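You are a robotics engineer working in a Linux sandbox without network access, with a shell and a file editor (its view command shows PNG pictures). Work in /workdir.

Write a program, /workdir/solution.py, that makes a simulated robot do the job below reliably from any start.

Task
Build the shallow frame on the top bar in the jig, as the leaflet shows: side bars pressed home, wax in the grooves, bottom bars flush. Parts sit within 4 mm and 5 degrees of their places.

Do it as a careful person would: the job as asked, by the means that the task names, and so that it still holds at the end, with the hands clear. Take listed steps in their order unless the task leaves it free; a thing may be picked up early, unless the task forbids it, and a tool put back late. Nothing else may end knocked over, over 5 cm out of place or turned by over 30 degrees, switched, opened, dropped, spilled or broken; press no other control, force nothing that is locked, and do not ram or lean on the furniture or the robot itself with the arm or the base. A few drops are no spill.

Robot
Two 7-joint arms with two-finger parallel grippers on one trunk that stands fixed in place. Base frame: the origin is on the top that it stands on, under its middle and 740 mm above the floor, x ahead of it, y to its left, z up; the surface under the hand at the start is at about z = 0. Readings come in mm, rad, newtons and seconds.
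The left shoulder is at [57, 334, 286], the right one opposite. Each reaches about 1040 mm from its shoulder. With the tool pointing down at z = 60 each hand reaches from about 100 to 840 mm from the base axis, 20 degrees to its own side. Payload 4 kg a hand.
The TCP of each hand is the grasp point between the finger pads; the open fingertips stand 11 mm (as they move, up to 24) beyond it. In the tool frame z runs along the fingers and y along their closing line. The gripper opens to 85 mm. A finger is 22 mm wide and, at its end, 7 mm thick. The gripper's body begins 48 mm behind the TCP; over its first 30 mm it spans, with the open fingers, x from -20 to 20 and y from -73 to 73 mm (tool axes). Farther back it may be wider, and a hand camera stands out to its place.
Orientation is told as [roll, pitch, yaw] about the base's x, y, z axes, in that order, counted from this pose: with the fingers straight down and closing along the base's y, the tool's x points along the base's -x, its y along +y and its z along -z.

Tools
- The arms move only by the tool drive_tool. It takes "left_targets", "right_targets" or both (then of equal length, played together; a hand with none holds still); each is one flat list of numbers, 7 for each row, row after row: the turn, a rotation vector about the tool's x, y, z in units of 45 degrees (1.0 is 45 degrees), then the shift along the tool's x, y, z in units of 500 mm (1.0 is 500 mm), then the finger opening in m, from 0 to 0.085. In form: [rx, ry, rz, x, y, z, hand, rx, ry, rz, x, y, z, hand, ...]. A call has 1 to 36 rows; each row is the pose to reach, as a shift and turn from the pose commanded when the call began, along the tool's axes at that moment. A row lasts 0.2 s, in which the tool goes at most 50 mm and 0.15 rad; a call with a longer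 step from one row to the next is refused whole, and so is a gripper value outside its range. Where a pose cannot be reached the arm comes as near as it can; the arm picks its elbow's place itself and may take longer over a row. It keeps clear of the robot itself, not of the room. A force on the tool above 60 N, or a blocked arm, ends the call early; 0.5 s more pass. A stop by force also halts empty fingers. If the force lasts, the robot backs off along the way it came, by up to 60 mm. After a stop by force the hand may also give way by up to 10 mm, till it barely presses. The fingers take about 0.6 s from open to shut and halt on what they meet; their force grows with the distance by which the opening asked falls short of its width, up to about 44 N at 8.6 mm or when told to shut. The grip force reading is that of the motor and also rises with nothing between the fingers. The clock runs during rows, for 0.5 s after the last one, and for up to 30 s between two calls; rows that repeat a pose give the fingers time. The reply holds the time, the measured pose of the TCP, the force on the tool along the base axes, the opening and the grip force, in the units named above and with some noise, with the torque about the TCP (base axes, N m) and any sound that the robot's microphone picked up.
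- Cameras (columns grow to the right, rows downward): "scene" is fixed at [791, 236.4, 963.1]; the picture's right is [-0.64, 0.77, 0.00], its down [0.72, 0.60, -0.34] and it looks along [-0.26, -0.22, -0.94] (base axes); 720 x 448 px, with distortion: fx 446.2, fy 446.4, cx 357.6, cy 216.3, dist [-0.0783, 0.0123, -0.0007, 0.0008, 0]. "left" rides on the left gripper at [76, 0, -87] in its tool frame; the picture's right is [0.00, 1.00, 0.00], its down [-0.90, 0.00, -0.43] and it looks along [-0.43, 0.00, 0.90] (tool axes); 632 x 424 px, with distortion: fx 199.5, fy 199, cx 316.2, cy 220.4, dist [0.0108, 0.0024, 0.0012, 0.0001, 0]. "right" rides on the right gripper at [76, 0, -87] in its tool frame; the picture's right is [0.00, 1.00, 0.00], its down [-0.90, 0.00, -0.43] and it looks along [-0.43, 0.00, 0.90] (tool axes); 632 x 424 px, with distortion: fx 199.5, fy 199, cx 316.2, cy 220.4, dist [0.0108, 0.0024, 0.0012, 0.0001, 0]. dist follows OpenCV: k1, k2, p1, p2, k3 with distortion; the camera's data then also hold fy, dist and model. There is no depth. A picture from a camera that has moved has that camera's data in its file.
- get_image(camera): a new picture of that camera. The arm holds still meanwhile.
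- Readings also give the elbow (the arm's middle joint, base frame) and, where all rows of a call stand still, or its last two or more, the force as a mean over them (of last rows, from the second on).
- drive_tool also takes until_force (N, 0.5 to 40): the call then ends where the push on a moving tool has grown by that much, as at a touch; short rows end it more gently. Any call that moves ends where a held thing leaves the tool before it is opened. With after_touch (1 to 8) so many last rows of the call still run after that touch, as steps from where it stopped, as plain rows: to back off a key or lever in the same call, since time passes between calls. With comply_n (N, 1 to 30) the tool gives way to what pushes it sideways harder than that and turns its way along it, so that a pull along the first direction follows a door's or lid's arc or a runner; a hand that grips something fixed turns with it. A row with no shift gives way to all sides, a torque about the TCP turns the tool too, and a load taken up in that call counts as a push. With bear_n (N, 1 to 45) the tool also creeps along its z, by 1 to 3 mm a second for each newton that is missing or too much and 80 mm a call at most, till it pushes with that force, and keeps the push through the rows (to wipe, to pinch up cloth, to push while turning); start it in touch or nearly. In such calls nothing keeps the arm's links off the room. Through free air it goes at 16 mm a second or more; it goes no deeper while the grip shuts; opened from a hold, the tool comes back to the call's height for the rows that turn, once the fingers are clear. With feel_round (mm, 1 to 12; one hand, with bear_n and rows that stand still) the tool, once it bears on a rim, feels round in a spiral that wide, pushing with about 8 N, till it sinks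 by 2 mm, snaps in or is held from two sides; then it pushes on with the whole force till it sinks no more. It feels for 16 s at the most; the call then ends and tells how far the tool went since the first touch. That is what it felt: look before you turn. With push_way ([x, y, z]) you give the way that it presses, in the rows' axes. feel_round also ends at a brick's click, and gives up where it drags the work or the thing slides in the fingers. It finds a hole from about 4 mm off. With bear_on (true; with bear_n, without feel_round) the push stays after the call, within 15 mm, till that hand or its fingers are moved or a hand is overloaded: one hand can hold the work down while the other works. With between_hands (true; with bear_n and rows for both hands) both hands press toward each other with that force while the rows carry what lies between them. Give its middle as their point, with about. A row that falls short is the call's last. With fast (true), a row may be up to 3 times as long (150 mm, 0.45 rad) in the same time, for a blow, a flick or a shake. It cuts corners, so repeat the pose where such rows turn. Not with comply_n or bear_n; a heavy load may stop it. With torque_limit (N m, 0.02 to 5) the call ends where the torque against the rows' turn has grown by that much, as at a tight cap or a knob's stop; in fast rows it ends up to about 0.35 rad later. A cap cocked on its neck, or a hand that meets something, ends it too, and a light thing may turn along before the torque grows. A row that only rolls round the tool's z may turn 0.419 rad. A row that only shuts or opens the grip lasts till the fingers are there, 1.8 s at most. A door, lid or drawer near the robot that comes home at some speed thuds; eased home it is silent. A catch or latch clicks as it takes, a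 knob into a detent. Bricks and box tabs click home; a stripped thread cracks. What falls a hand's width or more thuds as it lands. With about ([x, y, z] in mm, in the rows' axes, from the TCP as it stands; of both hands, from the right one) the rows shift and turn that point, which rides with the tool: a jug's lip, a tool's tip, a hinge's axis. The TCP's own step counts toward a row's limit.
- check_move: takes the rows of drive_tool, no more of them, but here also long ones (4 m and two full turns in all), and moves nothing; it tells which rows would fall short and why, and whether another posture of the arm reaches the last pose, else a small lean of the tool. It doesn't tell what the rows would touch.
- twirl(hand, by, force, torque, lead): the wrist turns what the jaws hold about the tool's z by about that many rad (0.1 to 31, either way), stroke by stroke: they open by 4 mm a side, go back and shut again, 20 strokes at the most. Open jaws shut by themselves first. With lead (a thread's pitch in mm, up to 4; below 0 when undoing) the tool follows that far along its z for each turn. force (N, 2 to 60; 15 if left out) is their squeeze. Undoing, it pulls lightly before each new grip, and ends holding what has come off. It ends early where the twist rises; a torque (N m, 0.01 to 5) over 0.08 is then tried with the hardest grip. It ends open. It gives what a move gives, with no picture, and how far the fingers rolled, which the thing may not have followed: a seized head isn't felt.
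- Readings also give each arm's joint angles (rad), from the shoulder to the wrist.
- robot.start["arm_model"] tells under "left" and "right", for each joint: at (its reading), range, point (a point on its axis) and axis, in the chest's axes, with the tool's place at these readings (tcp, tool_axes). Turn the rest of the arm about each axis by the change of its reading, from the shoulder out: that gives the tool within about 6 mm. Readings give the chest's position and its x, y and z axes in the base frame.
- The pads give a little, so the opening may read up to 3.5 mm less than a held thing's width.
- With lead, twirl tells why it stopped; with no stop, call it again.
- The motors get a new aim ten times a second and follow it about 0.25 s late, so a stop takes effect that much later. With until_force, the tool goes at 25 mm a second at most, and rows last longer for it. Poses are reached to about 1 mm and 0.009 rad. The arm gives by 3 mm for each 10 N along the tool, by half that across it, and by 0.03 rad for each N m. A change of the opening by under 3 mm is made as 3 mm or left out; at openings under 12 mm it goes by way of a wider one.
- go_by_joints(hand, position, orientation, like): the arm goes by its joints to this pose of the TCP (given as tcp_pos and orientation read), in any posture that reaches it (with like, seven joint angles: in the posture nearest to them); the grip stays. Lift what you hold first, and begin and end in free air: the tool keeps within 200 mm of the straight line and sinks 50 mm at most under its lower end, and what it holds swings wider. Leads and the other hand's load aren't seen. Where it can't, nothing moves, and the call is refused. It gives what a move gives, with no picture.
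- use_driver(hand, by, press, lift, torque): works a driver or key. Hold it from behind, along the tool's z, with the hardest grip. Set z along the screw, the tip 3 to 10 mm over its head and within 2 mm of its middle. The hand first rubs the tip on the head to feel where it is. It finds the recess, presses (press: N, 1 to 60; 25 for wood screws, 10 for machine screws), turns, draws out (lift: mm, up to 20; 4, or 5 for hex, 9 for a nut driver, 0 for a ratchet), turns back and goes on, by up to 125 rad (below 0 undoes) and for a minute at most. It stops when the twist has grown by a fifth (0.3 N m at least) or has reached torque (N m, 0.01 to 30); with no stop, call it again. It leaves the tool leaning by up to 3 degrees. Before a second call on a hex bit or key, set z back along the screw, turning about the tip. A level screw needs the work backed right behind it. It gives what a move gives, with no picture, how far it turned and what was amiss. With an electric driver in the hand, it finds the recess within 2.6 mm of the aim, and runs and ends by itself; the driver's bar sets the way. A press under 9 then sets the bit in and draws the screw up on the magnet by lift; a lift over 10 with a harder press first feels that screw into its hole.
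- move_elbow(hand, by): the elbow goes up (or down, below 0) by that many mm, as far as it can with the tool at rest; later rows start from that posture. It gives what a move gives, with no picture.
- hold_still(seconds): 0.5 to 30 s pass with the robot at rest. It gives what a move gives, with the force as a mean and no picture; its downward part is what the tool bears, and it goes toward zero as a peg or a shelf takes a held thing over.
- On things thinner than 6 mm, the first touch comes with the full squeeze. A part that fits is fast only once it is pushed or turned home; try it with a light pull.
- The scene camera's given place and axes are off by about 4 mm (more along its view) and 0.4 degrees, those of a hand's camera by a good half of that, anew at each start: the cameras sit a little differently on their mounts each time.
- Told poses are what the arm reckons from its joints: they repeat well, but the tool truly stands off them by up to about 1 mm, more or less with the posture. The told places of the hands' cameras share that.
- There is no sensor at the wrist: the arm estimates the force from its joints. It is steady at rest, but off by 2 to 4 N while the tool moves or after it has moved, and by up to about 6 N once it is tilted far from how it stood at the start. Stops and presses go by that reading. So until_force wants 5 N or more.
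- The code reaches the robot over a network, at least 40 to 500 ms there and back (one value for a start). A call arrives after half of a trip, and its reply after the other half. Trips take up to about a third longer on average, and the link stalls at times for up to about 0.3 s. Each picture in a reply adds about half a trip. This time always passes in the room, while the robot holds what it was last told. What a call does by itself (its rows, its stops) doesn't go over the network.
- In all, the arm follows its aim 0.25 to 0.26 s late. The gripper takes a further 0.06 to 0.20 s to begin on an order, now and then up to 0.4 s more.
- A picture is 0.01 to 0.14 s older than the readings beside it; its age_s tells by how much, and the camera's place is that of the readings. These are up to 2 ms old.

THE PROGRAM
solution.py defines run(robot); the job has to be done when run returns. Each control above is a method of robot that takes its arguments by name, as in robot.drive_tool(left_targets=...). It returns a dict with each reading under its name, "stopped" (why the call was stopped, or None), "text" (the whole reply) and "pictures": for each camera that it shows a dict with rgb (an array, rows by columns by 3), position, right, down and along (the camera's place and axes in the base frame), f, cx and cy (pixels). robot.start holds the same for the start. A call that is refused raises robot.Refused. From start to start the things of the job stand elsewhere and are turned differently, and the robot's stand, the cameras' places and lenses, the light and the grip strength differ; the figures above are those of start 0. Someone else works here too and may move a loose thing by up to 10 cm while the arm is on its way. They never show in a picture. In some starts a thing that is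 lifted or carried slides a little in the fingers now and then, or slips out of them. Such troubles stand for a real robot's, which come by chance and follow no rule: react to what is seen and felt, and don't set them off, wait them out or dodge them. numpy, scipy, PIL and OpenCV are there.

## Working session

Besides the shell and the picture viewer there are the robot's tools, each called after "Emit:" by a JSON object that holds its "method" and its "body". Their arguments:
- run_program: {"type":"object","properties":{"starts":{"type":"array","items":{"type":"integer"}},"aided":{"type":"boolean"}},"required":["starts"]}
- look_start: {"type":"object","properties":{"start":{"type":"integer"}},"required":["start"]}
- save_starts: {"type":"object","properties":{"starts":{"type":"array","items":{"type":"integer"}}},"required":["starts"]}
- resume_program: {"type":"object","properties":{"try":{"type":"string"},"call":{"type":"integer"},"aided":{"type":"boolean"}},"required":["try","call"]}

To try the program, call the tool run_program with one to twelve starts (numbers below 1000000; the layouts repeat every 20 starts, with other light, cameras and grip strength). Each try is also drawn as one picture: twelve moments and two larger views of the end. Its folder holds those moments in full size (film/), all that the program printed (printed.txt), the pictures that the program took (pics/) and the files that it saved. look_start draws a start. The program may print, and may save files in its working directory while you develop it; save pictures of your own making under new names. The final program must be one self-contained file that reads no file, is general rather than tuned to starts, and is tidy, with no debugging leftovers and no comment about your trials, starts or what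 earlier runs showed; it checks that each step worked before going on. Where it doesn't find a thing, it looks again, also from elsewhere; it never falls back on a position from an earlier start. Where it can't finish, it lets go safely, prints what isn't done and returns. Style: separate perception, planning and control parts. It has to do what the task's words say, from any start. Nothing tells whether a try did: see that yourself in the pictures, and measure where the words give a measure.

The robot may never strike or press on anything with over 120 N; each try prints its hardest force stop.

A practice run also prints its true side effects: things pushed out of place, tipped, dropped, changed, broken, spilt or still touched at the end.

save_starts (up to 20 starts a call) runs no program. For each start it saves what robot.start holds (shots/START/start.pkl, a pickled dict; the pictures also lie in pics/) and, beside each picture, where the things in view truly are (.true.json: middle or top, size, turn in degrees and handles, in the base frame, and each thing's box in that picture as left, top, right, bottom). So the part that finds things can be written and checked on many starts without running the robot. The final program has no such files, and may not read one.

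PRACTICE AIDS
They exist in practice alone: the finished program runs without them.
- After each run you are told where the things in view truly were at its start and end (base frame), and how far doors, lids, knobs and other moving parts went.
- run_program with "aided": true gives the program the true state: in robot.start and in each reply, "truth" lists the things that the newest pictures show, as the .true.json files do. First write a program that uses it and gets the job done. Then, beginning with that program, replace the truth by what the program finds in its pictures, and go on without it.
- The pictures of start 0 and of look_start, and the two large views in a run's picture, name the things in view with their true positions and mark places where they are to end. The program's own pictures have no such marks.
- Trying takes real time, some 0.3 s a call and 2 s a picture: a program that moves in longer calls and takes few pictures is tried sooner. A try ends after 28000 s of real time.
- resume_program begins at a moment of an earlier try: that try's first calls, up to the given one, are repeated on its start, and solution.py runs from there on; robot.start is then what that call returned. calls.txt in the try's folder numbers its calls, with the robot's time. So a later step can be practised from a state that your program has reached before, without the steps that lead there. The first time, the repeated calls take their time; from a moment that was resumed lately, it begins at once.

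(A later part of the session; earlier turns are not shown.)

```bash
cd /workdir && cat src/c_fit.py src/d_find.py
```

```text
# ======================================================================
# Perception: fitting models to the edges in pictures
# ======================================================================

OPPONENT = np.array([[0.58, 0.58, 0.58], [1.1, 0.0, -1.1], [-0.7, 1.4, -0.7]])
PROFILE_STEP = 0.3
TEMPLATE = (np.arange(8) - 3.5) * 2 * PROFILE_STEP


class Estimate:
    """A pose that a fit may change, within `sigma`: mm along and degrees about its own axes."""

    def __init__(self, pose, sigma=(0,) * 6, shape=None, pivot=(0, 0, 0)):
        self.prior, self.shape, self.pivot = pose, shape, np.array(pivot, float)
        self.sigma = np.array(sigma, float) * np.repeat((1, np.pi / 180), 3)
        self.delta = np.zeros(6)
        self.expected = self.matched = 0.0

    @property
    def pose(self):
        R = Rotation.from_rotvec(self.delta[3:]).as_matrix()
        return self.prior @ Pose(self.delta[:3] + self.pivot - R @ self.pivot, R)

    @property
    def free(self):
        return self.sigma.any()

    @property
    def support(self):
        """The share of its visible edges that the last fit found in the pictures."""
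        return self.matched / max(self.expected, 1.0)

    def jacobian(self, points):
        """How points that ride with this pose move per unit of each of its six parameters."""
        pose = self.pose
        lever = points - pose(self.pivot)
        axes = pose.R.T
        shifts = np.broadcast_to(axes, (len(points), 3, 3))
        return np.concatenate([shifts, np.cross(axes, lever[:, None])], 1)


class View:
    """A picture, its camera, and the grippers that may stand in the way."""

    def __init__(self, picture, mount, grippers, slack=(0,) * 6):
        self.rgb = np.asarray(picture["rgb"])
        self.image = cv2.GaussianBlur(self.rgb.astype(np.float32), (0, 0), 0.6) @ OPPONENT.T.astype(np.float32)
        axes = np.array([picture["right"], picture["down"], picture["along"]], float).T
        self.told = Pose(picture["position"], Rotation.from_matrix(axes).as_matrix())
        self.focal = np.array([picture["f"], picture.get("fy", picture["f"])], float)
        self.centre = np.array([picture["cx"], picture["cy"]], float)
        self.dist = np.array(picture.get("dist", np.zeros(5)), float)
        self.size = np.array(self.rgb.shape[1::-1])
        self.mount, self.grippers = mount, grippers
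        self.slack = Estimate(Pose(), slack)

    @property
    def camera(self):
        return self.told @ self.mount.pose @ self.slack.pose

    def project(self, points):
        """Pixel places of points; those behind the camera or far aside land outside the picture."""
        local = self.camera.inv(points)
        xy = np.clip(local[..., :2] / np.maximum(local[..., 2:], 1e-3), -2.2, 2.2)
        x, y = xy[..., 0], xy[..., 1]
        k1, k2, p1, p2, k3 = self.dist
        r2 = x * x + y * y
        radial = 1 + r2 * (k1 + r2 * (k2 + r2 * k3))
        bent = np.stack([x * radial + 2 * p1 * x * y + p2 * (r2 + 2 * x * x),
                         y * radial + 2 * p2 * x * y + p1 * (r2 + 2 * y * y)], -1)
        return np.where(local[..., 2:] > 5, bent * self.focal + self.centre, -1e3)

    def rays(self, pixels):
        flat = ((pixels - self.centre) / self.focal).reshape(-1, 1, 2)
        xy = cv2.undistortPoints(flat, np.eye(3), self.dist).reshape(-1, 2)
        return unit(np.c_[xy, np.ones(len(xy))]) @ self.camera.R.T

    def inside(self, pixels, margin=0):
        return ((pixels >= margin) & (pixels <= self.size - 1 - margin)).all(-1)

    def render(self, pixels, things):
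        """What the model shows at these pixels: colour, distance, thing number and block number."""
        origin, rays = self.camera.p, self.rays(pixels)
        distance = np.where(rays[:, 2] < -0.05, origin[2] / np.maximum(-rays[:, 2], 0.05), 1e4)
        colour = np.tile(np.array(GREY, float), (len(rays), 1))
        owner, number = np.full(len(rays), -1), np.zeros(len(rays), int)
        for i, thing in enumerate(list(things) + self.grippers):
            pose = thing.pose
            reach, hit_block, normal = thing.shape.cast(pose.inv(origin), rays @ pose.R)
            hit = reach < distance
            shade = np.interp(normal[hit] @ pose.R[2], (-1, 0, 0.3, 1), (0.4, 0.66, 0.85, 1))
            colour[hit] = thing.shape.colours[hit_block[hit]] * shade[:, None]
            distance[hit], owner[hit], number[hit] = reach[hit], i, hit_block[hit]
        shape = pixels.shape[:-1]
        return colour.reshape(shape + (3,)), distance.reshape(shape), owner.reshape(shape), number.reshape(shape)


class EdgeSamples:
    """Points on the edges of a thing that a view should show, with the colour steps across them."""

    SPACING = 4.0

    def __init__(self, view, things, index):
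        self.view, self.thing = view, things[index]
        self._spread()
        if len(self.local):
            self._keep_visible(things, index)
        if len(self.local):
            self._predict_steps(things)

    def _keep(self, mask):
        for name in ("local", "tangent", "edge"):
            setattr(self, name, getattr(self, name)[mask])

    def _spread(self):
        ends = self.thing.shape.corners[:, Shape.EDGES].reshape(-1, 2, 3)
        world = self.thing.pose(ends)
        length = np.linalg.norm(ends[:, 1] - ends[:, 0], axis=1)
        depth = np.maximum(self.view.camera.inv(world)[..., 2].mean(1), 80)
        count = np.clip(np.ceil(length * self.view.focal[0] / depth / self.SPACING), 2, 40).astype(int)
        self.edge = np.repeat(np.arange(len(ends)), count)
        share = np.concatenate([(np.arange(n) + 1) / (n + 1) for n in count])[:, None]
        along = (ends[:, 1] - ends[:, 0])[self.edge]
        self.local, self.tangent = ends[self.edge, 0] + share * along, unit(along)
        _, pixels, _, scale = self.locate()
        self._keep(self.view.inside(pixels, 6) & (scale * length[self.edge] > 3))

    def _keep_visible(self, things, index):
        world, pixels, across, _ = self.locate()
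        sides = pixels[:, None] + across[:, None] * np.array([-0.15, 0.15])[:, None]
        colour, distance, owner, number = self.view.render(sides, things)
        gap = distance - np.linalg.norm(world - self.view.camera.p, axis=1)[:, None]
        own = (owner == index) & (number == (self.edge // len(Shape.EDGES))[:, None]) & (abs(gap) < 2)
        with np.errstate(invalid="ignore"):
            contrast = np.linalg.norm(colour[:, 1] - colour[:, 0], axis=1) > 15
        self._keep(own.any(1) & (gap > -2).all(1) & contrast)

    def _predict_steps(self, things):
        _, pixels, across, _ = self.locate()
        colour = self.view.render(pixels[:, None] + across[:, None] * TEMPLATE[:, None], things)[0]
        steps = np.diff(colour @ OPPONENT.T, axis=1)
        known = np.nan_to_num(np.linalg.norm(steps, axis=(1, 2))) > 15
        self._keep(known)
        self.steps = steps[known]
        self.weight = np.minimum(1, 6 / np.bincount(self.edge, minlength=1)[self.edge]) ** 0.6

    def locate(self):
        """World points, their pixels, the unit normals of the edges there, and pixels per mm along them."""
        pose = self.thing.pose
        world = pose(self.local)
        pixels = self.view.project(world)
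        along = self.view.project(pose(self.local + 0.1 * self.tangent)) - pixels
        scale = np.linalg.norm(along, axis=1) + 1e-9
        return world, pixels, along[:, ::-1] * (1, -1) / scale[:, None], 10 * scale

    def match(self, radius):
        """Offset to the best edge in the picture within the radius, its strength, and the expected one."""
        _, pixels, across, _ = self.locate()
        half = int(np.ceil(radius / PROFILE_STEP))
        offsets = np.arange(-half - 8, half + 9) * PROFILE_STEP
        profile = 0
        for aside in (-1.0, 0.0, 1.0):
            start = pixels + aside * across[:, ::-1] * (1, -1)
            at = (start[:, None] + across[:, None] * offsets[:, None]).astype(np.float32)
            profile = profile + cv2.remap(self.view.image, at, None, cv2.INTER_CUBIC,
                                          borderMode=cv2.BORDER_REPLICATE) / 3
        slope = (profile[:, 4:] - profile[:, :-4]) * 2.2
        expected = np.linalg.norm(self.steps, axis=(1, 2))
        response = sum(np.einsum("nkc,nc->nk", slope[:, 2 * j:2 * j + 2 * half + 1], self.steps[:, j])
                       for j in range(self.steps.shape[1])) / expected[:, None]
        left, mid, right = response[:, :-2], response[:, 1:-1], response[:, 2:]
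        shifts = np.arange(1 - half, half) * PROFILE_STEP
        merit = np.where((mid > left) & (mid >= right), mid, 0) * np.exp(-(shifts / radius) ** 2)
        rows, best = np.arange(len(mid)), merit.argmax(1)
        left, mid, right = left[rows, best], mid[rows, best], right[rows, best]
        fine = np.clip(0.5 * (right - left) / np.maximum(2 * mid - left - right, 1e-6), -1, 1)
        return shifts[best] + fine * PROFILE_STEP, np.where(merit[rows, best] > 0, mid, 0), expected

    def jacobians(self):
        """Pixels across the edge per unit of each parameter, for every estimate that bears on it."""
        world, pixels, across, _ = self.locate()
        moved = self.view.project(world[:, None] + 0.05 * np.eye(3)) - pixels[:, None]
        gradient = np.einsum("nak,nk->na", moved, across) / 0.05
        camera = Estimate(self.view.camera).jacobian(world)
        seen = -np.einsum("npa,na->np", camera, gradient)
        own = np.einsum("npa,na->np", self.thing.jacobian(world), gradient)
        return (self.thing, own), (self.view.mount, seen), (self.view.slack, seen)


def fit(views, things, scenery=(), radii=(5, 3, 2, 1.5), cameras=True):
    """Moves the free estimates till the edges of the things lie on those in the pictures."""
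    world = list(things) + list(scenery)
    candidates = list(things)
    if cameras:
        candidates += [view.slack for view in views] + [view.mount for view in views]
    free = [estimate for estimate in dict.fromkeys(candidates) if estimate.free]
    column = {estimate: 6 * i for i, estimate in enumerate(free)}
    sigma = np.concatenate([estimate.sigma for estimate in free] + [np.zeros(0)])
    for stage, radius in enumerate(radii):
        if stage in (0, 2):
            groups = [EdgeSamples(view, world, i) for view in views for i in range(len(things))]
            groups = [group for group in groups if len(group.local)]
        for thing in things:
            thing.expected = thing.matched = 0.0
        if not groups:
            return
        blocks, offsets, weights = [], [], []
        for group in groups:
            offset, strength, expected = group.match(radius)
            found = strength > np.maximum(0.15 * expected, 5)
            trust = group.weight * np.minimum(expected / 100, 1)
            group.thing.expected += trust.sum()
            group.thing.matched += (trust * found * np.exp(-(offset / 0.8) ** 4)).sum()
            rows = np.zeros((len(offset), len(sigma)))
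            for estimate, jacobian in group.jacobians():
                if estimate in column:
                    rows[:, column[estimate]:column[estimate] + 6] = jacobian
            noise = 0.2 + 10 / np.maximum(np.minimum(strength, expected), 1)
            blocks.append(rows * sigma)
            offsets.append(offset)
            weights.append(found * group.weight / noise ** 2)
        if free:
            scaled = np.concatenate([estimate.delta for estimate in free]) / np.maximum(sigma, 1e-12)
            step = robust_step(np.vstack(blocks), np.concatenate(offsets), np.concatenate(weights), scaled, radius)
            for estimate in free:
                estimate.delta = estimate.delta + (step * sigma)[column[estimate]:column[estimate] + 6]


def robust_step(rows, offsets, weights, state, radius):
    """Least-squares step under a unit Gaussian prior that lets go of outliers bit by bit."""
    step = np.zeros(len(state))
    for scale in np.geomspace(radius, 0.5, 8):
        weighted = rows.T * (weights / (1 + ((offsets - rows @ step) / scale) ** 2) ** 2)
        step = np.linalg.solve(weighted @ rows + np.eye(len(state)), weighted @ offsets - state)
    return step



def best_fit(views, guesses, scenery):
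    """Fits each guess at a thing's pose, and gives the one that the pictures bear out best."""
    for guess in guesses:
        fit(views, [guess], scenery, radii=(4, 2), cameras=False)
    best = max(guesses, key=lambda guess: guess.support)
    fit(views, [best], scenery, radii=(3, 2, 1.5), cameras=False)
    return best


# ======================================================================
# Perception: finding long pale strips of wood on the table
# ======================================================================

MAP_STEP = 2.0
MAP_X, MAP_Y = np.arange(50, 1000, MAP_STEP), np.arange(-350, 450, MAP_STEP)
RIDGE_CAP = 0.3


def overhead_map(view, height, known=()):
    """Log brightness of a level plane as if seen from above; NaN where known things hide it."""
    coarse = np.stack(np.meshgrid(*(np.arange(2.5, size, 6) for size in view.size)), -1)
    hidden = (view.render(coarse, known)[2] >= 0).astype(np.uint8)
    hidden = cv2.resize(hidden, None, fx=6, fy=6, interpolation=cv2.INTER_NEAREST)
    brightness = np.log(view.rgb[..., 1:].mean(2, dtype=np.float32) + 5)
    rows, columns = np.minimum(hidden.shape, brightness.shape)
    brightness[:rows, :columns][hidden[:rows, :columns] > 0] = np.nan
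    points = np.stack(np.meshgrid(MAP_X, MAP_Y, [height]), -1)[:, :, 0]
    return cv2.remap(brightness, view.project(points).astype(np.float32), None, cv2.INTER_LINEAR,
                     borderMode=cv2.BORDER_CONSTANT, borderValue=np.nan)


def find_strips(overhead, length, width, yaws, count):
    """The level poses, best first, at which a strip of this size is paler than both its flanks."""
    size = overhead.shape[::-1]
    core, flank = max(int(width / MAP_STEP) - 2, 1) | 1, int(width / 2 / MAP_STEP) + 4
    found = []
    for yaw in yaws:
        warp = cv2.getRotationMatrix2D((size[0] / 2, size[1] / 2), yaw, 1)
        turned = cv2.warpAffine(overhead, warp, size, borderValue=np.nan)
        middle = cv2.filter2D(turned, -1, np.full((core, 1), 1 / core))
        ridge = middle - np.fmax(np.roll(turned, flank, 0), np.roll(turned, -flank, 0))
        ridge = np.nan_to_num(np.clip(ridge / RIDGE_CAP, -0.3, 1), nan=0.3)
        score = cv2.blur(ridge, (int(length / MAP_STEP), 3), borderType=cv2.BORDER_CONSTANT)
        for _ in range(count):
            row, column = np.unravel_index(score.argmax(), score.shape)
            at = cv2.invertAffineTransform(warp) @ (column, row, 1) * MAP_STEP + (MAP_X[0], MAP_Y[0])
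            found.append((score[row, column], Pose((*at, 0), turn(Z, yaw))))
            score[max(row - flank, 0):row + flank] = 0
    strips = []
    for score, pose in sorted(found, key=lambda entry: -entry[0]):
        if score > 0.5 and all(abs(other.inv(pose.p)[1]) > width + 4 for other in strips):
            strips.append(pose)
    return strips[:count]


def resting_pose(pose, supports):
    """How a bottom bar that lies along this pose's x comes to rest on the table and the supports."""
    along = np.linspace(-BAR_LENGTH / 2, BAR_LENGTH / 2, 90)
    level = Pose(pose.p * (1, 1, 0), turn(Z, np.degrees(np.arctan2(pose.R[1, 0], pose.R[0, 0]))))
    sky = level.p + 1e6 * Z
    floor = np.zeros(len(along))
    for thing, aside in itertools.product(supports, (-2.5, 2.5)):
        rays = unit(level(along[:, None] * X + aside * Y) - sky)
        floor = np.maximum(floor, 1e6 - thing.shape.cast(thing.pose.inv(sky), rays @ thing.pose.R)[0])
    half = len(along) // 2
    slope = (floor[half:] - floor[:half, None]) / (along[half:] - along[:half, None])
    middle = floor[half:] - slope * along[half:]
    best = np.unravel_index(middle.argmax(), middle.shape)
    return level @ Pose((0, 0, middle[best] + BAR_WIDTH / 2), turn(Y, -np.degrees(np.arctan(slope[best]))))


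# ======================================================================
# Perception: what is known of the things on the table
# ======================================================================

SURE = 0.45


class Part:
    """A part of the frame and where it was last seen."""

    def __init__(self, name, blocks, pose):
        self.name, self.blocks, self.shape, self.pose = name, blocks, Shape(blocks), pose

    def estimate(self, sigma=(0,) * 6):
        return Estimate(self.pose, sigma, self.shape)


class Scene:
    """The jig, the frame as far as it is built, and the loose parts, kept up to date from views."""

    def __init__(self, kit):
        self.kit = self.frame = kit
        self.built = list(TOP_BLOCKS)
        self.side_bars = {end: Part("side bar", SIDE_BLOCKS, kit @ HOLDERS[end]) for end in HOLDERS}
        self.wax = Part("wax sheet", WAX_BLOCKS, kit @ RACK)
        self.loose = [self.wax, *self.side_bars.values()]

    @classmethod
    def find(cls, view):
        """The scene whose top bar, side bars and wax show in the view, or None."""
        scenes = []
        for kit in find_strips(overhead_map(view, BODY_TOP - 2), TOP_LENGTH, TOP_WIDTH, np.arange(-45, 46, 1.5), 3):
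            guesses = [Estimate(kit @ Pose(shift * X), (5, 5, 3, 0.4, 0.4, 1), LAID_OUT) for shift in (0, -8, 8)]
            best = best_fit([view], guesses, [Estimate(kit, shape=JIG)])
            level = Pose(best.pose.p * (1, 1, 0), turn(Z, turn_vector(best.pose.R)[2]))
            scenes.append((best.support, level))
        support, kit = max(scenes, key=lambda entry: entry[0], default=(0, None))
        return cls(kit) if support > SURE else None

    def survey(self, views):
        """Fits the kit and the cameras' mounts together; tells whether all the parts are there."""
        mounts, jig, fits = [view.mount for view in views], Estimate(self.kit, shape=JIG), []
        for shift in (0 * X, 4 * (X + Y), 4 * (X - Y), -4 * (X + Y), -4 * (X - Y)):
            for estimate in mounts + [view.slack for view in views]:
                estimate.delta = np.zeros(6)
            whole = Estimate(self.kit.moved(shift), (6, 6, 0, 0, 0, 1), LAID_OUT)
            fit(views, [whole], [jig], radii=(8, 5, 3, 2))
            fits.append((whole, [mount.delta for mount in mounts]))
        whole, deltas = max(fits, key=lambda entry: entry[0].support)
        for view, delta in zip(views, deltas):
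            view.mount.delta, view.slack.delta = delta, np.zeros(6)
        self.__init__(whole.pose)
        top = Estimate(self.kit, (3, 3, 0, 0, 0, 0.5), TOP_BAR)
        parts = [part.estimate((2, 2, 0, 1.5, 0.7, 1)) for part in self.loose]
        fit(views, [top] + parts, [Estimate(self.kit, shape=JIG)], radii=(4, 3, 2, 1.5))
        self.kit = self.frame = top.pose
        for part, estimate in zip(self.loose, parts):
            part.pose = estimate.pose
        self.supports = [estimate.support for estimate in [top] + parts]
        return min(estimate.support for estimate in [top] + parts) > SURE

    def scenery(self, without=None, frame=True):
        """Everything that is known, as fixed estimates."""
        things = [Estimate(self.kit, shape=JIG)] + [part.estimate() for part in self.loose if part is not without]
        return things + [Estimate(self.frame, shape=Shape(self.built))] * frame

    def locate_frame(self, views):
        """Updates the frame, which has play in the jig and rocks once it has side bars."""
        rock = 1.0 if len(self.built) > len(TOP_BLOCKS) else 0.0
        frame = Estimate(self.kit, (0.8, 0.8, 0.2, rock, 0.05, 0.1), Shape(self.built), JIG_TOP * Z)
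        fit(views, [frame], self.scenery(frame=False), radii=(4, 3, 2, 1.5))
        self.frame = frame.pose
        return frame.support > SURE

    def locate(self, views, part, guesses, sigma, pivot=(0, 0, 0)):
        """Updates a part from the best of several guesses at its pose; tells whether it was seen."""
        estimates = [Estimate(guess, sigma, part.shape, pivot) for guess in guesses]
        best = best_fit(views, estimates, self.scenery(without=part))
        if best.support > SURE:
            part.pose = best.pose
        return best.support > SURE

    def locate_held(self, views, part, tool):
        """Updates a part in the fingers, where it may have slid down and turned about the closing line."""
        slides = [(0, 0)] + list(itertools.product((0, 3.5, 7, 10.5, 14), (-2.2, 2.2))) + [(4, 0), (8, 0), (12, 0)]
        guesses = [(tool @ Pose(R=turn(Y, angle)) @ tool.inv @ part.pose).moved(-drop * Z) for drop, angle in slides]
        return self.locate(views, part, guesses, (2, 2, 3, 1.5, 1.5, 1), part.pose.inv(tool.p))

    def find_bottom_bars(self, views):
        """Looks for the bottom bars that lie about, afresh, and gives them as parts."""
        self.loose = [part for part in self.loose if part.blocks is not BAR_BLOCKS]
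        supports, bars = self.scenery(), []
        for view in views:
            overhead = overhead_map(view, JIG_TOP, self.scenery()[1:])
            for strip in find_strips(overhead, BAR_LENGTH, BAR_WIDTH, np.arange(-60, 61, 1.0), 3):
                bar = Part("bottom bar", BAR_BLOCKS, strip)
                if self.locate_lying(views, bar, supports, (0, -8, 8)) and not any(
                        np.linalg.norm(bar.pose.p - other.pose.p) < BAR_WIDTH / 2 for other in bars):
                    bars.append(bar)
                    self.loose.append(bar)
        return bars

    def locate_lying(self, views, bar, supports, shifts=(0,)):
        """Updates a bottom bar that lies on the table or on the supports."""
        rough = [resting_pose(bar.pose @ Pose(shift * X), supports) for shift in shifts]
        return (self.locate(views, bar, rough, (4, 4, 3, 0, 1, 1))
                and self.locate(views, bar, [resting_pose(bar.pose, supports)], (2, 2, 0.3, 0, 0.1, 0.5)))

    def error(self, part, place, points):
        """How far these points of a part are from where they belong, along the frame's axes."""
        return (self.frame.inv @ part.pose)(points) - place(points)

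    def join(self, part, place):
        """From now on the part counts as a piece of the frame."""
        self.loose.remove(part)
        self.built += placed(place, part.blocks)
```

```bash
cd /workdir && cat src/e_plan.py src/f_control.py
```

```text
# ======================================================================
# Planning: tool poses for looking, gripping and carrying
# ======================================================================
# The left arm builds; the right one only lends its camera, from the side.

DOWN = np.diag([-1.0, 1.0, -1.0])


def hand(point, yaw=0, tilt=0, lean=0):
    """A tool pose with the fingers down, tilted away from the camera's side and leant toward -y."""
    return Pose(point, turn(Z, yaw) @ turn(Y, -tilt) @ turn(X, -lean) @ DOWN)


# With the wrist flipped like this, every pose of the job lies within the joints' ranges.
WORK_POSTURE = (-0.15, 0.45, -1.33, 1.5, -2.44, -1.46, -1.19)
SAFE_HEIGHT = 370.0
OVERVIEWS = (hand((400, 100, 380), tilt=15), hand((330, 40, 400), tilt=10), hand((520, 170, 400), tilt=15))

# Places to look from, in the kit's frame.
OBSERVER = hand((-45, -247, 345), lean=-12)
SURVEY = (hand((170, -30, 230), tilt=30), hand((-60, 0, 230)), hand((-200, -10, 230), yaw=-90, tilt=25))
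ABOVE_FRAME = hand((-40, 0, 310))
BAR_SEARCH = (hand((-30, 170, 330)), hand((-30, 50, 330)), hand((60, 110, 380), tilt=10), hand((-130, 110, 380)))


class Grip:
    """How a part is taken: the tool's pose on it, the opening before, and the part's width there."""

    def __init__(self, pose, opening, width):
        self.pose, self.opening, self.width = pose, opening, width


# Each side bar goes to the other end, so that a quarter turn of the hand lines it up with its neck.
SIDE_GRIPS = {NEAR: Grip(hand((0, 0, 110), tilt=25), 50, SIDE_WIDTH),
              FAR: Grip(hand((0, 0, 118), yaw=-90, tilt=35), 30, SIDE_THICKNESS)}
WAX_GRIP = Grip(hand((0, 0, WAX_HEIGHT - 22)), 20, WAX_THICKNESS)
BAR_GRIP = Grip(hand((0, 0, BAR_WIDTH / 2 + FINGERTIP - 6.5)), 18, BAR_WIDTH)

# Places of a held part, in the kit's frame, where both cameras see it against a dark ground.
SIDE_HOVERS = {end: NECKS[end].moved((0, 22, 34)) for end in NECKS}
WAX_HOVER = Pose((-20, 22, FRAME_TOP + 22))
BAR_HOVER = Pose((-20, 60, FRAME_TOP + 26))

KNUCKLE_REACH, KNUCKLE_HEIGHT, KNUCKLE_GAP = 66.0, 84.0, 7.0
CLEAR_OF_FRAME = KNUCKLE_REACH + KNUCKLE_GAP


def side_bar_route(source):
    """Places of a side bar from over its holder to the other end, clear of the wax and the first bar."""
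    start, hover = HOLDERS[source], SIDE_HOVERS[-source]
    if source == NEAR:
        return [start.moved(62 * Z), Pose((start.p[0], 22, 70), start.R), hover.moved(22 * Z)]
    return [start.moved(62 * Z), start.moved((-20, 0, 172)), Pose((60, 0, 180), start.R),
            hover.moved((40, 0, 132)), hover.moved(40 * Z)]


def rake_poses(bar):
    """Leaning tool poses that straddle a bottom bar beside the frame and draw it out (kit's frame)."""
    along = np.copysign(50, bar.p[0]) - bar.p[0]
    top = bar((along, 0, BAR_WIDTH / 2))
    leans = np.arange(0, 31)
    room = top[1] + KNUCKLE_HEIGHT * np.sin(np.radians(leans)) - KNUCKLE_REACH * np.cos(np.radians(leans))
    lean = np.interp(KNUCKLE_GAP + 2, room, leans)
    straddle = hand(top - BAR_WIDTH / 2 * Z, yaw=turn_vector(bar.R)[2], lean=lean).ahead(4 - FINGERTIP)
    drawn = hand((straddle.p[0], straddle.p[1] + CLEAR_OF_FRAME + 11 - top[1], straddle.p[2]), lean=lean)
    return straddle, drawn


def prong_press_pose(end):
    """Tool pose with the fingertips just over the prongs of a side bar (frame's axes)."""
    tilt = 20 if end == FAR else 0
    pose = hand((0, 0, 0), tilt=tilt)
    return pose.moved((NECK_X * end, 0, FRAME_TOP + 9) - pose((11 if tilt else 0, 0, FINGERTIP)))


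# ======================================================================
# Control: arms and cameras
# ======================================================================

ROW_SHIFT, ROW_TURN, MAX_ROWS = 45.0, 7.5, 36


class Failure(Exception):
    """A step did not work and could not be put right."""


class Arm:
    """One arm: its last readings, the pose it was last told, and the moves made of rows."""

    def __init__(self, robot, side):
        self.robot, self.side = robot, side
        self._read(robot.start)
        self.aim, self.gap = self.pose, min(self.opening, 85.0)

    def _read(self, reply):
        angles = reply[self.side + "_orientation"]
        self.pose = Pose(reply[self.side + "_tcp_pos"], Rotation.from_euler("xyz", angles).as_matrix() @ DOWN)
        self.force = np.array(reply[self.side + "_contact_force"], float)
        self.moment = np.array(reply[self.side + "_moment"], float)
        self.opening = reply[self.side + "_grip_width"]
        self.snapped = "snap" in reply.get("text", "")

    def _drive(self, poses, **options):
        """Plays poses as rows; gives the reason if the call was cut short."""
        rows = []
        for pose in poses:
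            step = self.aim.inv @ pose
            rows += [*(turn_vector(step.R) / 45), *(step.p / 500), self.gap / 1000]
        reply = self.robot.drive_tool(**{self.side + "_targets": [float(value) for value in rows]}, **options)
        self._read(reply)
        stopped = reply["stopped"]
        if not stopped:
            self.aim = poses[-1]
        elif "row's line" in stopped:
            way = poses[-1].p - self.aim.p
            self.aim = between(self.aim, poses[-1], np.clip((self.pose.p - self.aim.p) @ way / (way @ way), 0, 1))
        else:
            self.aim = self.pose
        return stopped

    def _rows(self, waypoints, step):
        poses, start = [], self.aim
        for goal in waypoints:
            way = start.inv @ goal
            count = int(max(np.linalg.norm(way.p) / step, np.linalg.norm(turn_vector(way.R)) / ROW_TURN)) + 1
            poses += [between(start, goal, (i + 1) / count) for i in range(count)]
            start = goal
        return poses

    def go(self, *waypoints, step=ROW_SHIFT):
        """Moves through free air. A part that leaves the fingers ends the move."""
        poses = self._rows(waypoints, step)
        for first in range(0, len(poses), MAX_ROWS):
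            stopped = self._drive(poses[first:first + MAX_ROWS])
            if stopped and "left the tool" in stopped:
                raise Slipped()
            if stopped:
                raise Failure("the %s arm was stopped: %s" % (self.side, stopped))
        if np.linalg.norm(self.pose.p - self.aim.p) > 12:
            raise Failure("the %s arm cannot reach %s" % (self.side, self.aim.p.round()))

    def feel(self, goal, force=6, step=4):
        """Moves slowly toward a pose; tells whether it met something on the way."""
        stopped = self._drive(self._rows([goal], step)[:MAX_ROWS], until_force=force)
        if stopped and "left the tool" in stopped:
            raise Slipped()
        return bool(stopped)

    def press(self, limit):
        """Pushes down in small steps, without straying sideways, till something snaps or the limit is reached."""
        start, rest, drift, aim = self.pose.p, self.force, np.zeros(3), self.aim
        for _ in range(22):
            aim = aim.moved(drift - 3 * Z)
            stopped = self._drive([aim, aim])
            push, way = self.force - rest, self.pose.p - start
            if self.snapped or stopped or push[2] > limit or abs(way).max() > 4:
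                break
            stray = (way - 0.2 * push) * (1, 1, 0)
            aim, drift = aim.moved(-0.7 * stray), drift - 0.3 * stray
        snapped = self.snapped
        self._drive(self._rows([Pose(self.pose.p, self.aim.R)], ROW_SHIFT))
        return snapped or self.snapped

    def set_gap(self, gap):
        self.gap = gap
        self._drive([self.aim] * 2)

    def rise(self, height):
        """Goes straight up to this height, if it is lower."""
        if self.aim.p[2] < height:
            self.go(Pose((*self.aim.p[:2], height), self.aim.R))

    def take_posture(self, pose, joints):
        angles = Rotation.from_matrix(pose.R @ DOWN).as_euler("xyz")
        self._read(self.robot.go_by_joints(hand=self.side, position=pose.p.tolist(),
                                           orientation=angles.tolist(), like=list(joints)))
        self.aim = pose

    def raise_elbow(self, by):
        self._read(self.robot.move_elbow(hand=self.side, by=by))


class Slipped(Exception):
    """The held part has left the fingers."""


class Cameras:
    """Takes views, and keeps for each hand's camera how it really sits on its mount."""

    SLACK = {"left": (0.5,) * 3 + (0.03,) * 3, "right": (0.1,) * 3 + (0.01,) * 3}

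    def __init__(self, robot, arms):
        self.robot, self.arms = robot, arms
        self.mounts = {name: Estimate(Pose(), (2, 2, 2, 0.3, 0.3, 0.3)) for name in self.SLACK}

    def fix_mounts(self):
        self.mounts = {name: Estimate(mount.pose) for name, mount in self.mounts.items()}

    def look(self, name="left"):
        picture = self.robot.get_image(camera=name)["pictures"][name]
        grippers = [Estimate(arm.pose, shape=gripper_shape(arm.opening)) for arm in self.arms]
        return View(picture, self.mounts[name], grippers, self.SLACK[name])

    def look_both(self):
        return [self.look("left"), self.look("right")]
```

```bash
cd /workdir && cat src/g_job.py
```

```text
# ======================================================================
# The job
# ======================================================================

NUDGES = ((0, 0), (0, 0), (0.6, 0), (-0.6, 0), (0, 1), (0, -1), (1.2, 0), (-1.2, 0))
BAR_ENDS = np.array([(-NECK_X, 0, 0), (NECK_X, 0, 0)])
WAX_CORNERS = np.array([(-WAX_LENGTH / 2, 0, 0), (WAX_LENGTH / 2, 0, 0)])


class Job:
    """The steps of the leaflet, each with its check."""

    def __init__(self, robot):
        self.arm, self.observer = Arm(robot, "left"), Arm(robot, "right")
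        self.cameras = Cameras(robot, (self.arm, self.observer))
        self.scene = self.held = self.in_hand = self.taken_from = None

    # ---- Getting ready

    def prepare(self):
        """Brings both arms into their postures and measures where everything stands."""
        self.observer.raise_elbow(80)
        self.observer.gap = 0
        self.observer.rise(SAFE_HEIGHT)
        self.arm.rise(SAFE_HEIGHT)
        self.arm.take_posture(OVERVIEWS[0], WORK_POSTURE)
        for overview in OVERVIEWS:
            self.arm.rise(SAFE_HEIGHT)
            self.arm.go(overview)
            views = [self.cameras.look()]
            self.scene = Scene.find(views[0])
            if self.scene and self.survey(views):
                return
        raise Failure("the jig with its parts was not found")

    def survey(self, views):
        self.observer.go(self.scene.kit @ OBSERVER)
        views.append(self.cameras.look("right"))
        for station in SURVEY:
            self.arm.go(self.scene.kit @ station)
            views.append(self.cameras.look())
        if not self.scene.survey(views):
            return False
        self.cameras.fix_mounts()
        self.scene.find_bottom_bars(views[:1])
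        return True

    # ---- Handling a part

    def take(self, part, place, grip):
        """Grips a part that stands at this place; tells whether it is between the fingers."""
        grasp = place @ grip.pose
        self.arm.go(grasp.ahead(-38))
        if not self.arm.feel(grasp, step=5) or np.linalg.norm(self.arm.pose.p - grasp.p) < 2:
            self.arm.set_gap(0)
            if max(grip.width - 4, 0.5) < self.arm.opening < grip.width + 3:
                self.held, self.taken_from = part, place
                self.in_hand = grip.pose.inv
                return True
            self.arm.set_gap(grip.opening)
        self.arm.go(grasp.ahead(-70))
        return False

    def take_standing(self, part, upright, grip):
        """Takes a part from its holder, after a last look at it."""
        self.arm.gap = grip.opening
        for _ in range(3):
            approach = (Pose(part.pose.p, upright) @ grip.pose).ahead(-70)
            self.arm.go(approach.moved(40 * Z), approach)
            guesses = [part.pose.moved(shift) for shift in (0 * X, 4 * X, -4 * X, 4 * Y, -4 * Y)]
            if self.scene.locate(self.cameras.look_both(), part, guesses, (1, 1, 0.2, 1, 0.5, 0.5)):
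                height = grip.pose.p[2] * Z
                if self.take(part, Pose(part.pose(height) - height, upright), grip):
                    return
        raise Failure("the %s could not be taken" % part.name)

    def tool_for(self, place):
        """The tool pose that brings the held part to a place."""
        return place @ self.in_hand.inv

    def tool_at(self, point):
        """The tool pose that shifts the held part's origin to a point and leaves its turn alone."""
        return Pose(point - self.arm.pose.R @ self.in_hand.p, self.arm.aim.R)

    def carry(self, *places, step=ROW_SHIFT):
        self.arm.go(*map(self.tool_for, places), step=step)
        if self.arm.opening < 0.3:
            raise Slipped()

    def measure_held(self, hover):
        """Shows the held part to both cameras and finds out how it sits in the fingers."""
        for aside in (0, 12, 24):
            self.carry(self.scene.kit @ hover.moved((0, aside, aside / 2)))
            views = self.cameras.look_both()
            self.held.pose = self.arm.pose @ self.in_hand
            if self.scene.locate_frame(views) and self.scene.locate_held(views, self.held, self.arm.pose):
                self.in_hand = self.arm.pose.inv @ self.held.pose
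                return
        raise Failure("the %s was not seen in the fingers" % self.held.name)

    def line_up(self, place):
        """Carries the held part to a place. The wrist turns in coarse steps, so it may try again."""
        self.carry(place)
        for _ in range(3):
            if abs(turn_vector(self.arm.pose.R @ self.arm.aim.R.T)[2]) < 0.13:
                return
            self.carry(place @ Pose(Z, turn(unit(X + Z), 1.6)), place)

    def held_height(self):
        """The height of the held part's origin over the table, if it has not moved in the fingers."""
        return self.scene.frame.inv(self.arm.pose(self.in_hand.p))[2]

    def let_go(self, opening, clearance):
        """Opens the fingers and draws them straight back."""
        self.held.pose, self.held = self.arm.pose @ self.in_hand, None
        self.arm.set_gap(opening)
        self.arm.go(self.arm.aim.ahead(-clearance))

    def put_back(self):
        """Sets a part that cannot be fitted down where it came from."""
        above = self.scene.kit.p[2] + FRAME_TOP + 25
        here = self.arm.aim @ self.in_hand
        self.carry(Pose((*here.p[:2], above), here.R), Pose((*self.taken_from.p[:2], above), self.taken_from.R),
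                   self.taken_from.moved(45 * Z))
        self.arm.feel(self.tool_for(self.taken_from))
        self.let_go(self.arm.opening + 12, 60)

    # ---- Side bars

    def fit_side_bar(self, source):
        part, grip, end = self.scene.side_bars[source], SIDE_GRIPS[source], -source
        self.take_standing(part, self.scene.kit.R @ HOLDERS[source].R, grip)
        self.carry(self.taken_from.moved(35 * Z), step=15)
        self.carry(*(self.scene.kit @ place for place in side_bar_route(source)))
        if not any(self.enter_neck(end, nudge) for nudge in NUDGES):
            raise Failure("the side bar does not go onto its neck")
        snapped = self.arm.snapped or self.arm.press(23)
        self.let_go(grip.opening, 60)
        seated = self.side_bar_seated(part, end)
        for _ in range(2):
            if snapped and seated:
                break
            snapped = self.press_prongs(end) or snapped
            seated = self.side_bar_seated(part, end)
        if not seated:
            raise Failure("the side bar is not home")
        self.scene.join(part, NECKS[end])
        self.arm.rise(260)

    def enter_neck(self, end, nudge):
        """Lowers the fork just outside the top bar's shoulder, leans it on that, and slides it down."""
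        self.measure_held(SIDE_HOVERS[end])
        neck = self.scene.frame @ NECKS[end] @ Pose((*nudge, 0))
        self.carry(neck @ Pose((1.5 * end, 0, 32)))
        if not self.arm.feel(self.tool_at(neck((1.5 * end, 0, 13.5)))):
            self.arm.go(self.tool_at(neck((-0.5 * end, 0, 13.5))))
            self.arm.feel(self.tool_at(neck((-0.3 * end, 0, -3))))
            if self.arm.snapped or self.held_height() < JIG_TOP + 4.5:
                return True
        self.arm.go(self.arm.aim.moved((JIG_TOP + 36 - self.held_height()) * Z), step=15)
        return False

    def side_bar_seated(self, part, end):
        views = self.cameras.look_both()
        home = self.scene.frame @ NECKS[end]
        guesses = [home @ Pose(rise * Z, turn(X, lean)) for rise in (0, 5) for lean in (0, -2, 2)]
        if not self.scene.locate(views, part, guesses, (0.7, 0.7, 2, 2, 1, 1)):
            raise Failure("the side bar does not stand on its neck")
        foot, top = self.scene.error(part, NECKS[end], [(0, 0, 0), (0, 0, SIDE_LENGTH)])
        return abs(foot).max() < 2.5 and abs(top[0]) < 3

    def press_prongs(self, end):
        """Presses a side bar home with the fingertips, harder than a grip on it can."""
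        over = self.scene.frame @ prong_press_pose(end)
        self.arm.rise(260)
        self.arm.gap = 17
        self.arm.go(over.moved(60 * Z), over)
        snapped = self.arm.feel(over.moved(-14 * Z), step=3) and (self.arm.snapped or self.arm.press(50))
        self.arm.gap = 50
        self.arm.go(over.moved(10 * Z), (self.scene.frame @ NECKS[end] @ SIDE_GRIPS[-end].pose).ahead(-100))
        return snapped

    # ---- Wax

    def fit_wax(self):
        wax = self.scene.wax
        for _ in range(3):
            self.take_standing(wax, self.scene.kit.R, WAX_GRIP)
            self.carry(self.taken_from.moved(35 * Z), step=15)
            self.carry(Pose((*self.taken_from.p[:2], WAX_HOVER.p[2]), self.taken_from.R))
            if not any(self.enter_grooves(nudge) for nudge in NUDGES):
                raise Failure("the wax does not go into the grooves")
            self.lower_wax()
            self.let_go(12, 70)
            if self.wax_home():
                self.scene.join(wax, WAX_PLACE)
                return
        raise Failure("the wax is not home")

    def enter_grooves(self, nudge):
        """Lowers the sheet's corners into the mouths of the grooves and sees whether both went in."""
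        self.measure_held(WAX_HOVER)
        mouth = self.scene.frame @ Pose((*nudge, FRAME_TOP))
        self.line_up(mouth @ Pose(16 * Z))
        touched = self.arm.feel(self.tool_at(mouth(-13 * Z)), force=5)
        views, wax = self.cameras.look_both(), self.held
        wax.pose = self.arm.pose @ self.in_hand
        if not touched and self.scene.locate_held(views, wax, self.arm.pose):
            corners = self.scene.error(wax, Pose(FRAME_TOP * Z), WAX_CORNERS)
            if corners[:, 2].max() < -10.5 and abs(corners[:, 1]).max() < 4:
                self.in_hand = self.arm.pose.inv @ wax.pose
                return True
        self.arm.go(self.arm.aim.moved(40 * Z), step=15)
        return False

    def lower_wax(self):
        """Follows the sheet down the grooves as far as it goes freely."""
        for height in (110, 80, 50, WAX_HOME + 1):
            place = self.scene.frame @ Pose(height * Z)
            if self.arm.feel(self.tool_for(place), force=5, step=5):
                self.arm.go(self.arm.aim.moved(3 * Z))
                return

    def wax_home(self):
        self.arm.go(self.scene.kit @ ABOVE_FRAME)
        views, wax = self.cameras.look_both(), self.scene.wax
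        heights = np.r_[WAX_HOME, np.arange(WAX_HOME + 6, FRAME_TOP, 6)]
        guesses = [self.scene.frame @ Pose(height * Z) for height in heights]
        if not (self.scene.locate_frame(views) and self.scene.locate(views, wax, guesses, (1, 1, 3, 1, 0.5, 0.2))):
            raise Failure("the wax is not seen in the frame")
        return abs(self.scene.error(wax, WAX_PLACE, WAX_CORNERS)).max() < 2.5

    # ---- Bottom bars

    def fit_bottom_bar(self, side):
        for _ in range(8):
            bar = self.take_bottom_bar()
            try:
                self.place_bottom_bar(side)
            except Slipped:
                self.held = None
                self.arm.set_gap(BAR_GRIP.opening)
                self.arm.rise(240)
            if self.settle_bottom_bar(bar, side):
                self.scene.join(bar, SLOTS[side])
                return
        raise Failure("the bottom bar could not be placed")

    def search_bottom_bars(self):
        """The bottom bars that lie on the open side of the frame, the outermost first."""
        views = []
        for station in BAR_SEARCH:
            self.arm.go(self.scene.kit @ station)
            views.append(self.cameras.look())
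            if len(views) > 1:
                bars = self.scene.find_bottom_bars(views[-2:])
                bars = [bar for bar in bars if self.scene.kit.inv(bar.pose.p)[1] > 0]
                if bars:
                    return sorted(bars, key=lambda bar: -self.scene.kit.inv(bar.pose.p)[1]), views[-2:]
        raise Failure("no bottom bar was found within reach")

    def take_bottom_bar(self):
        for _ in range(6):
            self.arm.gap = BAR_GRIP.opening
            bars, views = self.search_bottom_bars()
            bar = bars[0]
            if self.scene.kit.inv(bar.pose.p)[1] < CLEAR_OF_FRAME:
                self.rake_out(bar)
                continue
            self.arm.go((bar.pose @ BAR_GRIP.pose).moved(150 * Z), (bar.pose @ BAR_GRIP.pose).moved(70 * Z))
            close = [self.cameras.look()]
            supports = self.scene.scenery(without=bar)
            if (self.scene.locate_lying(close + views, bar, supports)
                    and self.scene.locate(close, bar, [bar.pose], (0, 1, 0, 0, 0, 0.2))
                    and self.take(bar, bar.pose, BAR_GRIP)):
                return bar
            self.arm.rise(240)
        raise Failure("the bottom bar could not be taken")

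    def rake_out(self, bar):
        """Draws a bar away from the frame, where upright fingers have no room."""
        straddle, drawn = (self.scene.kit @ pose for pose in rake_poses(self.scene.kit.inv @ bar.pose))
        self.arm.go(straddle.ahead(-200), straddle.ahead(-20))
        if self.arm.feel(straddle):
            self.arm.go(self.arm.aim.ahead(-1))
        self.arm.set_gap(13)
        self.arm.feel(drawn.moved((self.arm.aim.p[2] - drawn.p[2]) * Z), force=10, step=5)
        self.arm.set_gap(BAR_GRIP.opening)
        self.arm.go(self.arm.aim.ahead(-30), self.arm.aim.ahead(-30).moved(180 * Z))

    def place_bottom_bar(self, side):
        lifted = self.taken_from.moved(25 * Z)
        self.carry(lifted, step=15)
        self.carry(Pose((*lifted.p[:2], BAR_HOVER.p[2]), self.scene.kit.R))
        self.measure_held(BAR_HOVER)
        slot = self.scene.frame @ SLOTS[side]
        self.line_up(slot @ Pose(22 * Z))
        below = WAX_HOME + WAX_HEIGHT if side < 0 else FRAME_TOP
        lowest = self.tool_at(slot.p)
        room = self.scene.frame.inv(lowest.ahead(FINGERTIP).p)[2] - below - 1.2
        self.arm.feel(lowest.moved(-min(room, 0) * Z), force=5, step=4)
        self.let_go(14, 30)

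    def settle_bottom_bar(self, bar, side):
        """Checks that a bar lies flush in its slots; an end that stands proud is centred till it drops in."""
        for nudge in (0, 0, 0.6, -0.6, 1.2, -1.2):
            self.arm.go(self.scene.kit @ ABOVE_FRAME)
            views = self.cameras.look_both()
            if not self.scene.locate_frame(views):
                raise Failure("the frame has left its place")
            slot = self.scene.frame @ SLOTS[side]
            guesses = [slot @ Pose((0, aside, (near + far) / 2), turn(Y, np.degrees((near - far) / (2 * NECK_X))))
                       for near in (0, 8) for far in (0, 8) for aside in (0, -2, 2)]
            if not self.scene.locate(views, bar, guesses, (3, 1.5, 1.5, 2, 0.5, 0.5)):
                return False
            ends = self.scene.error(bar, SLOTS[side], BAR_ENDS)
            if abs(ends[:, 1:]).max() < 2.5:
                return True
            self.centre_end(slot, NEAR if ends[0, 2] > ends[1, 2] else FAR, nudge)
        raise Failure("the bottom bar does not lie flush")

    def centre_end(self, slot, end, nudge):
        pinch = slot @ hand((145 * end, nudge, BAR_WIDTH / 2 + 1.2 + FINGERTIP))
        self.arm.gap = 24
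        self.arm.go(pinch.moved(60 * Z), pinch.moved(15 * Z))
        if self.arm.feel(pinch, force=5):
            self.arm.go(self.arm.aim.moved(1.5 * Z))
        self.arm.set_gap(0)
        self.arm.set_gap(14)
        self.arm.go(pinch.moved(60 * Z))

    # ---- The whole

    def steps(self):
        return [("finding the parts", self.prepare),
                ("the far side bar", lambda: self.fit_side_bar(NEAR)),
                ("the near side bar", lambda: self.fit_side_bar(FAR)),
                ("the wax", self.fit_wax),
                ("the first bottom bar", lambda: self.fit_bottom_bar(-1)),
                ("the second bottom bar", lambda: self.fit_bottom_bar(1))]

    def withdraw(self):
        """Lets go of what is still held and takes the hand clear."""
        if self.held:
            self.put_back()
        self.arm.rise(330)


def run(robot):
    job = Job(robot)
    steps = job.steps()
    try:
        while steps:
            steps[0][1]()
            del steps[0]
        print("The frame is built.")
    except (Failure, Slipped, robot.Refused) as trouble:
        print("Not done: %s (%s)." % (", ".join(name for name, _ in steps), trouble))
    try:
        job.withdraw()
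    except (Failure, Slipped, robot.Refused) as trouble:
        print("The hand could not withdraw: %s" % trouble)
```

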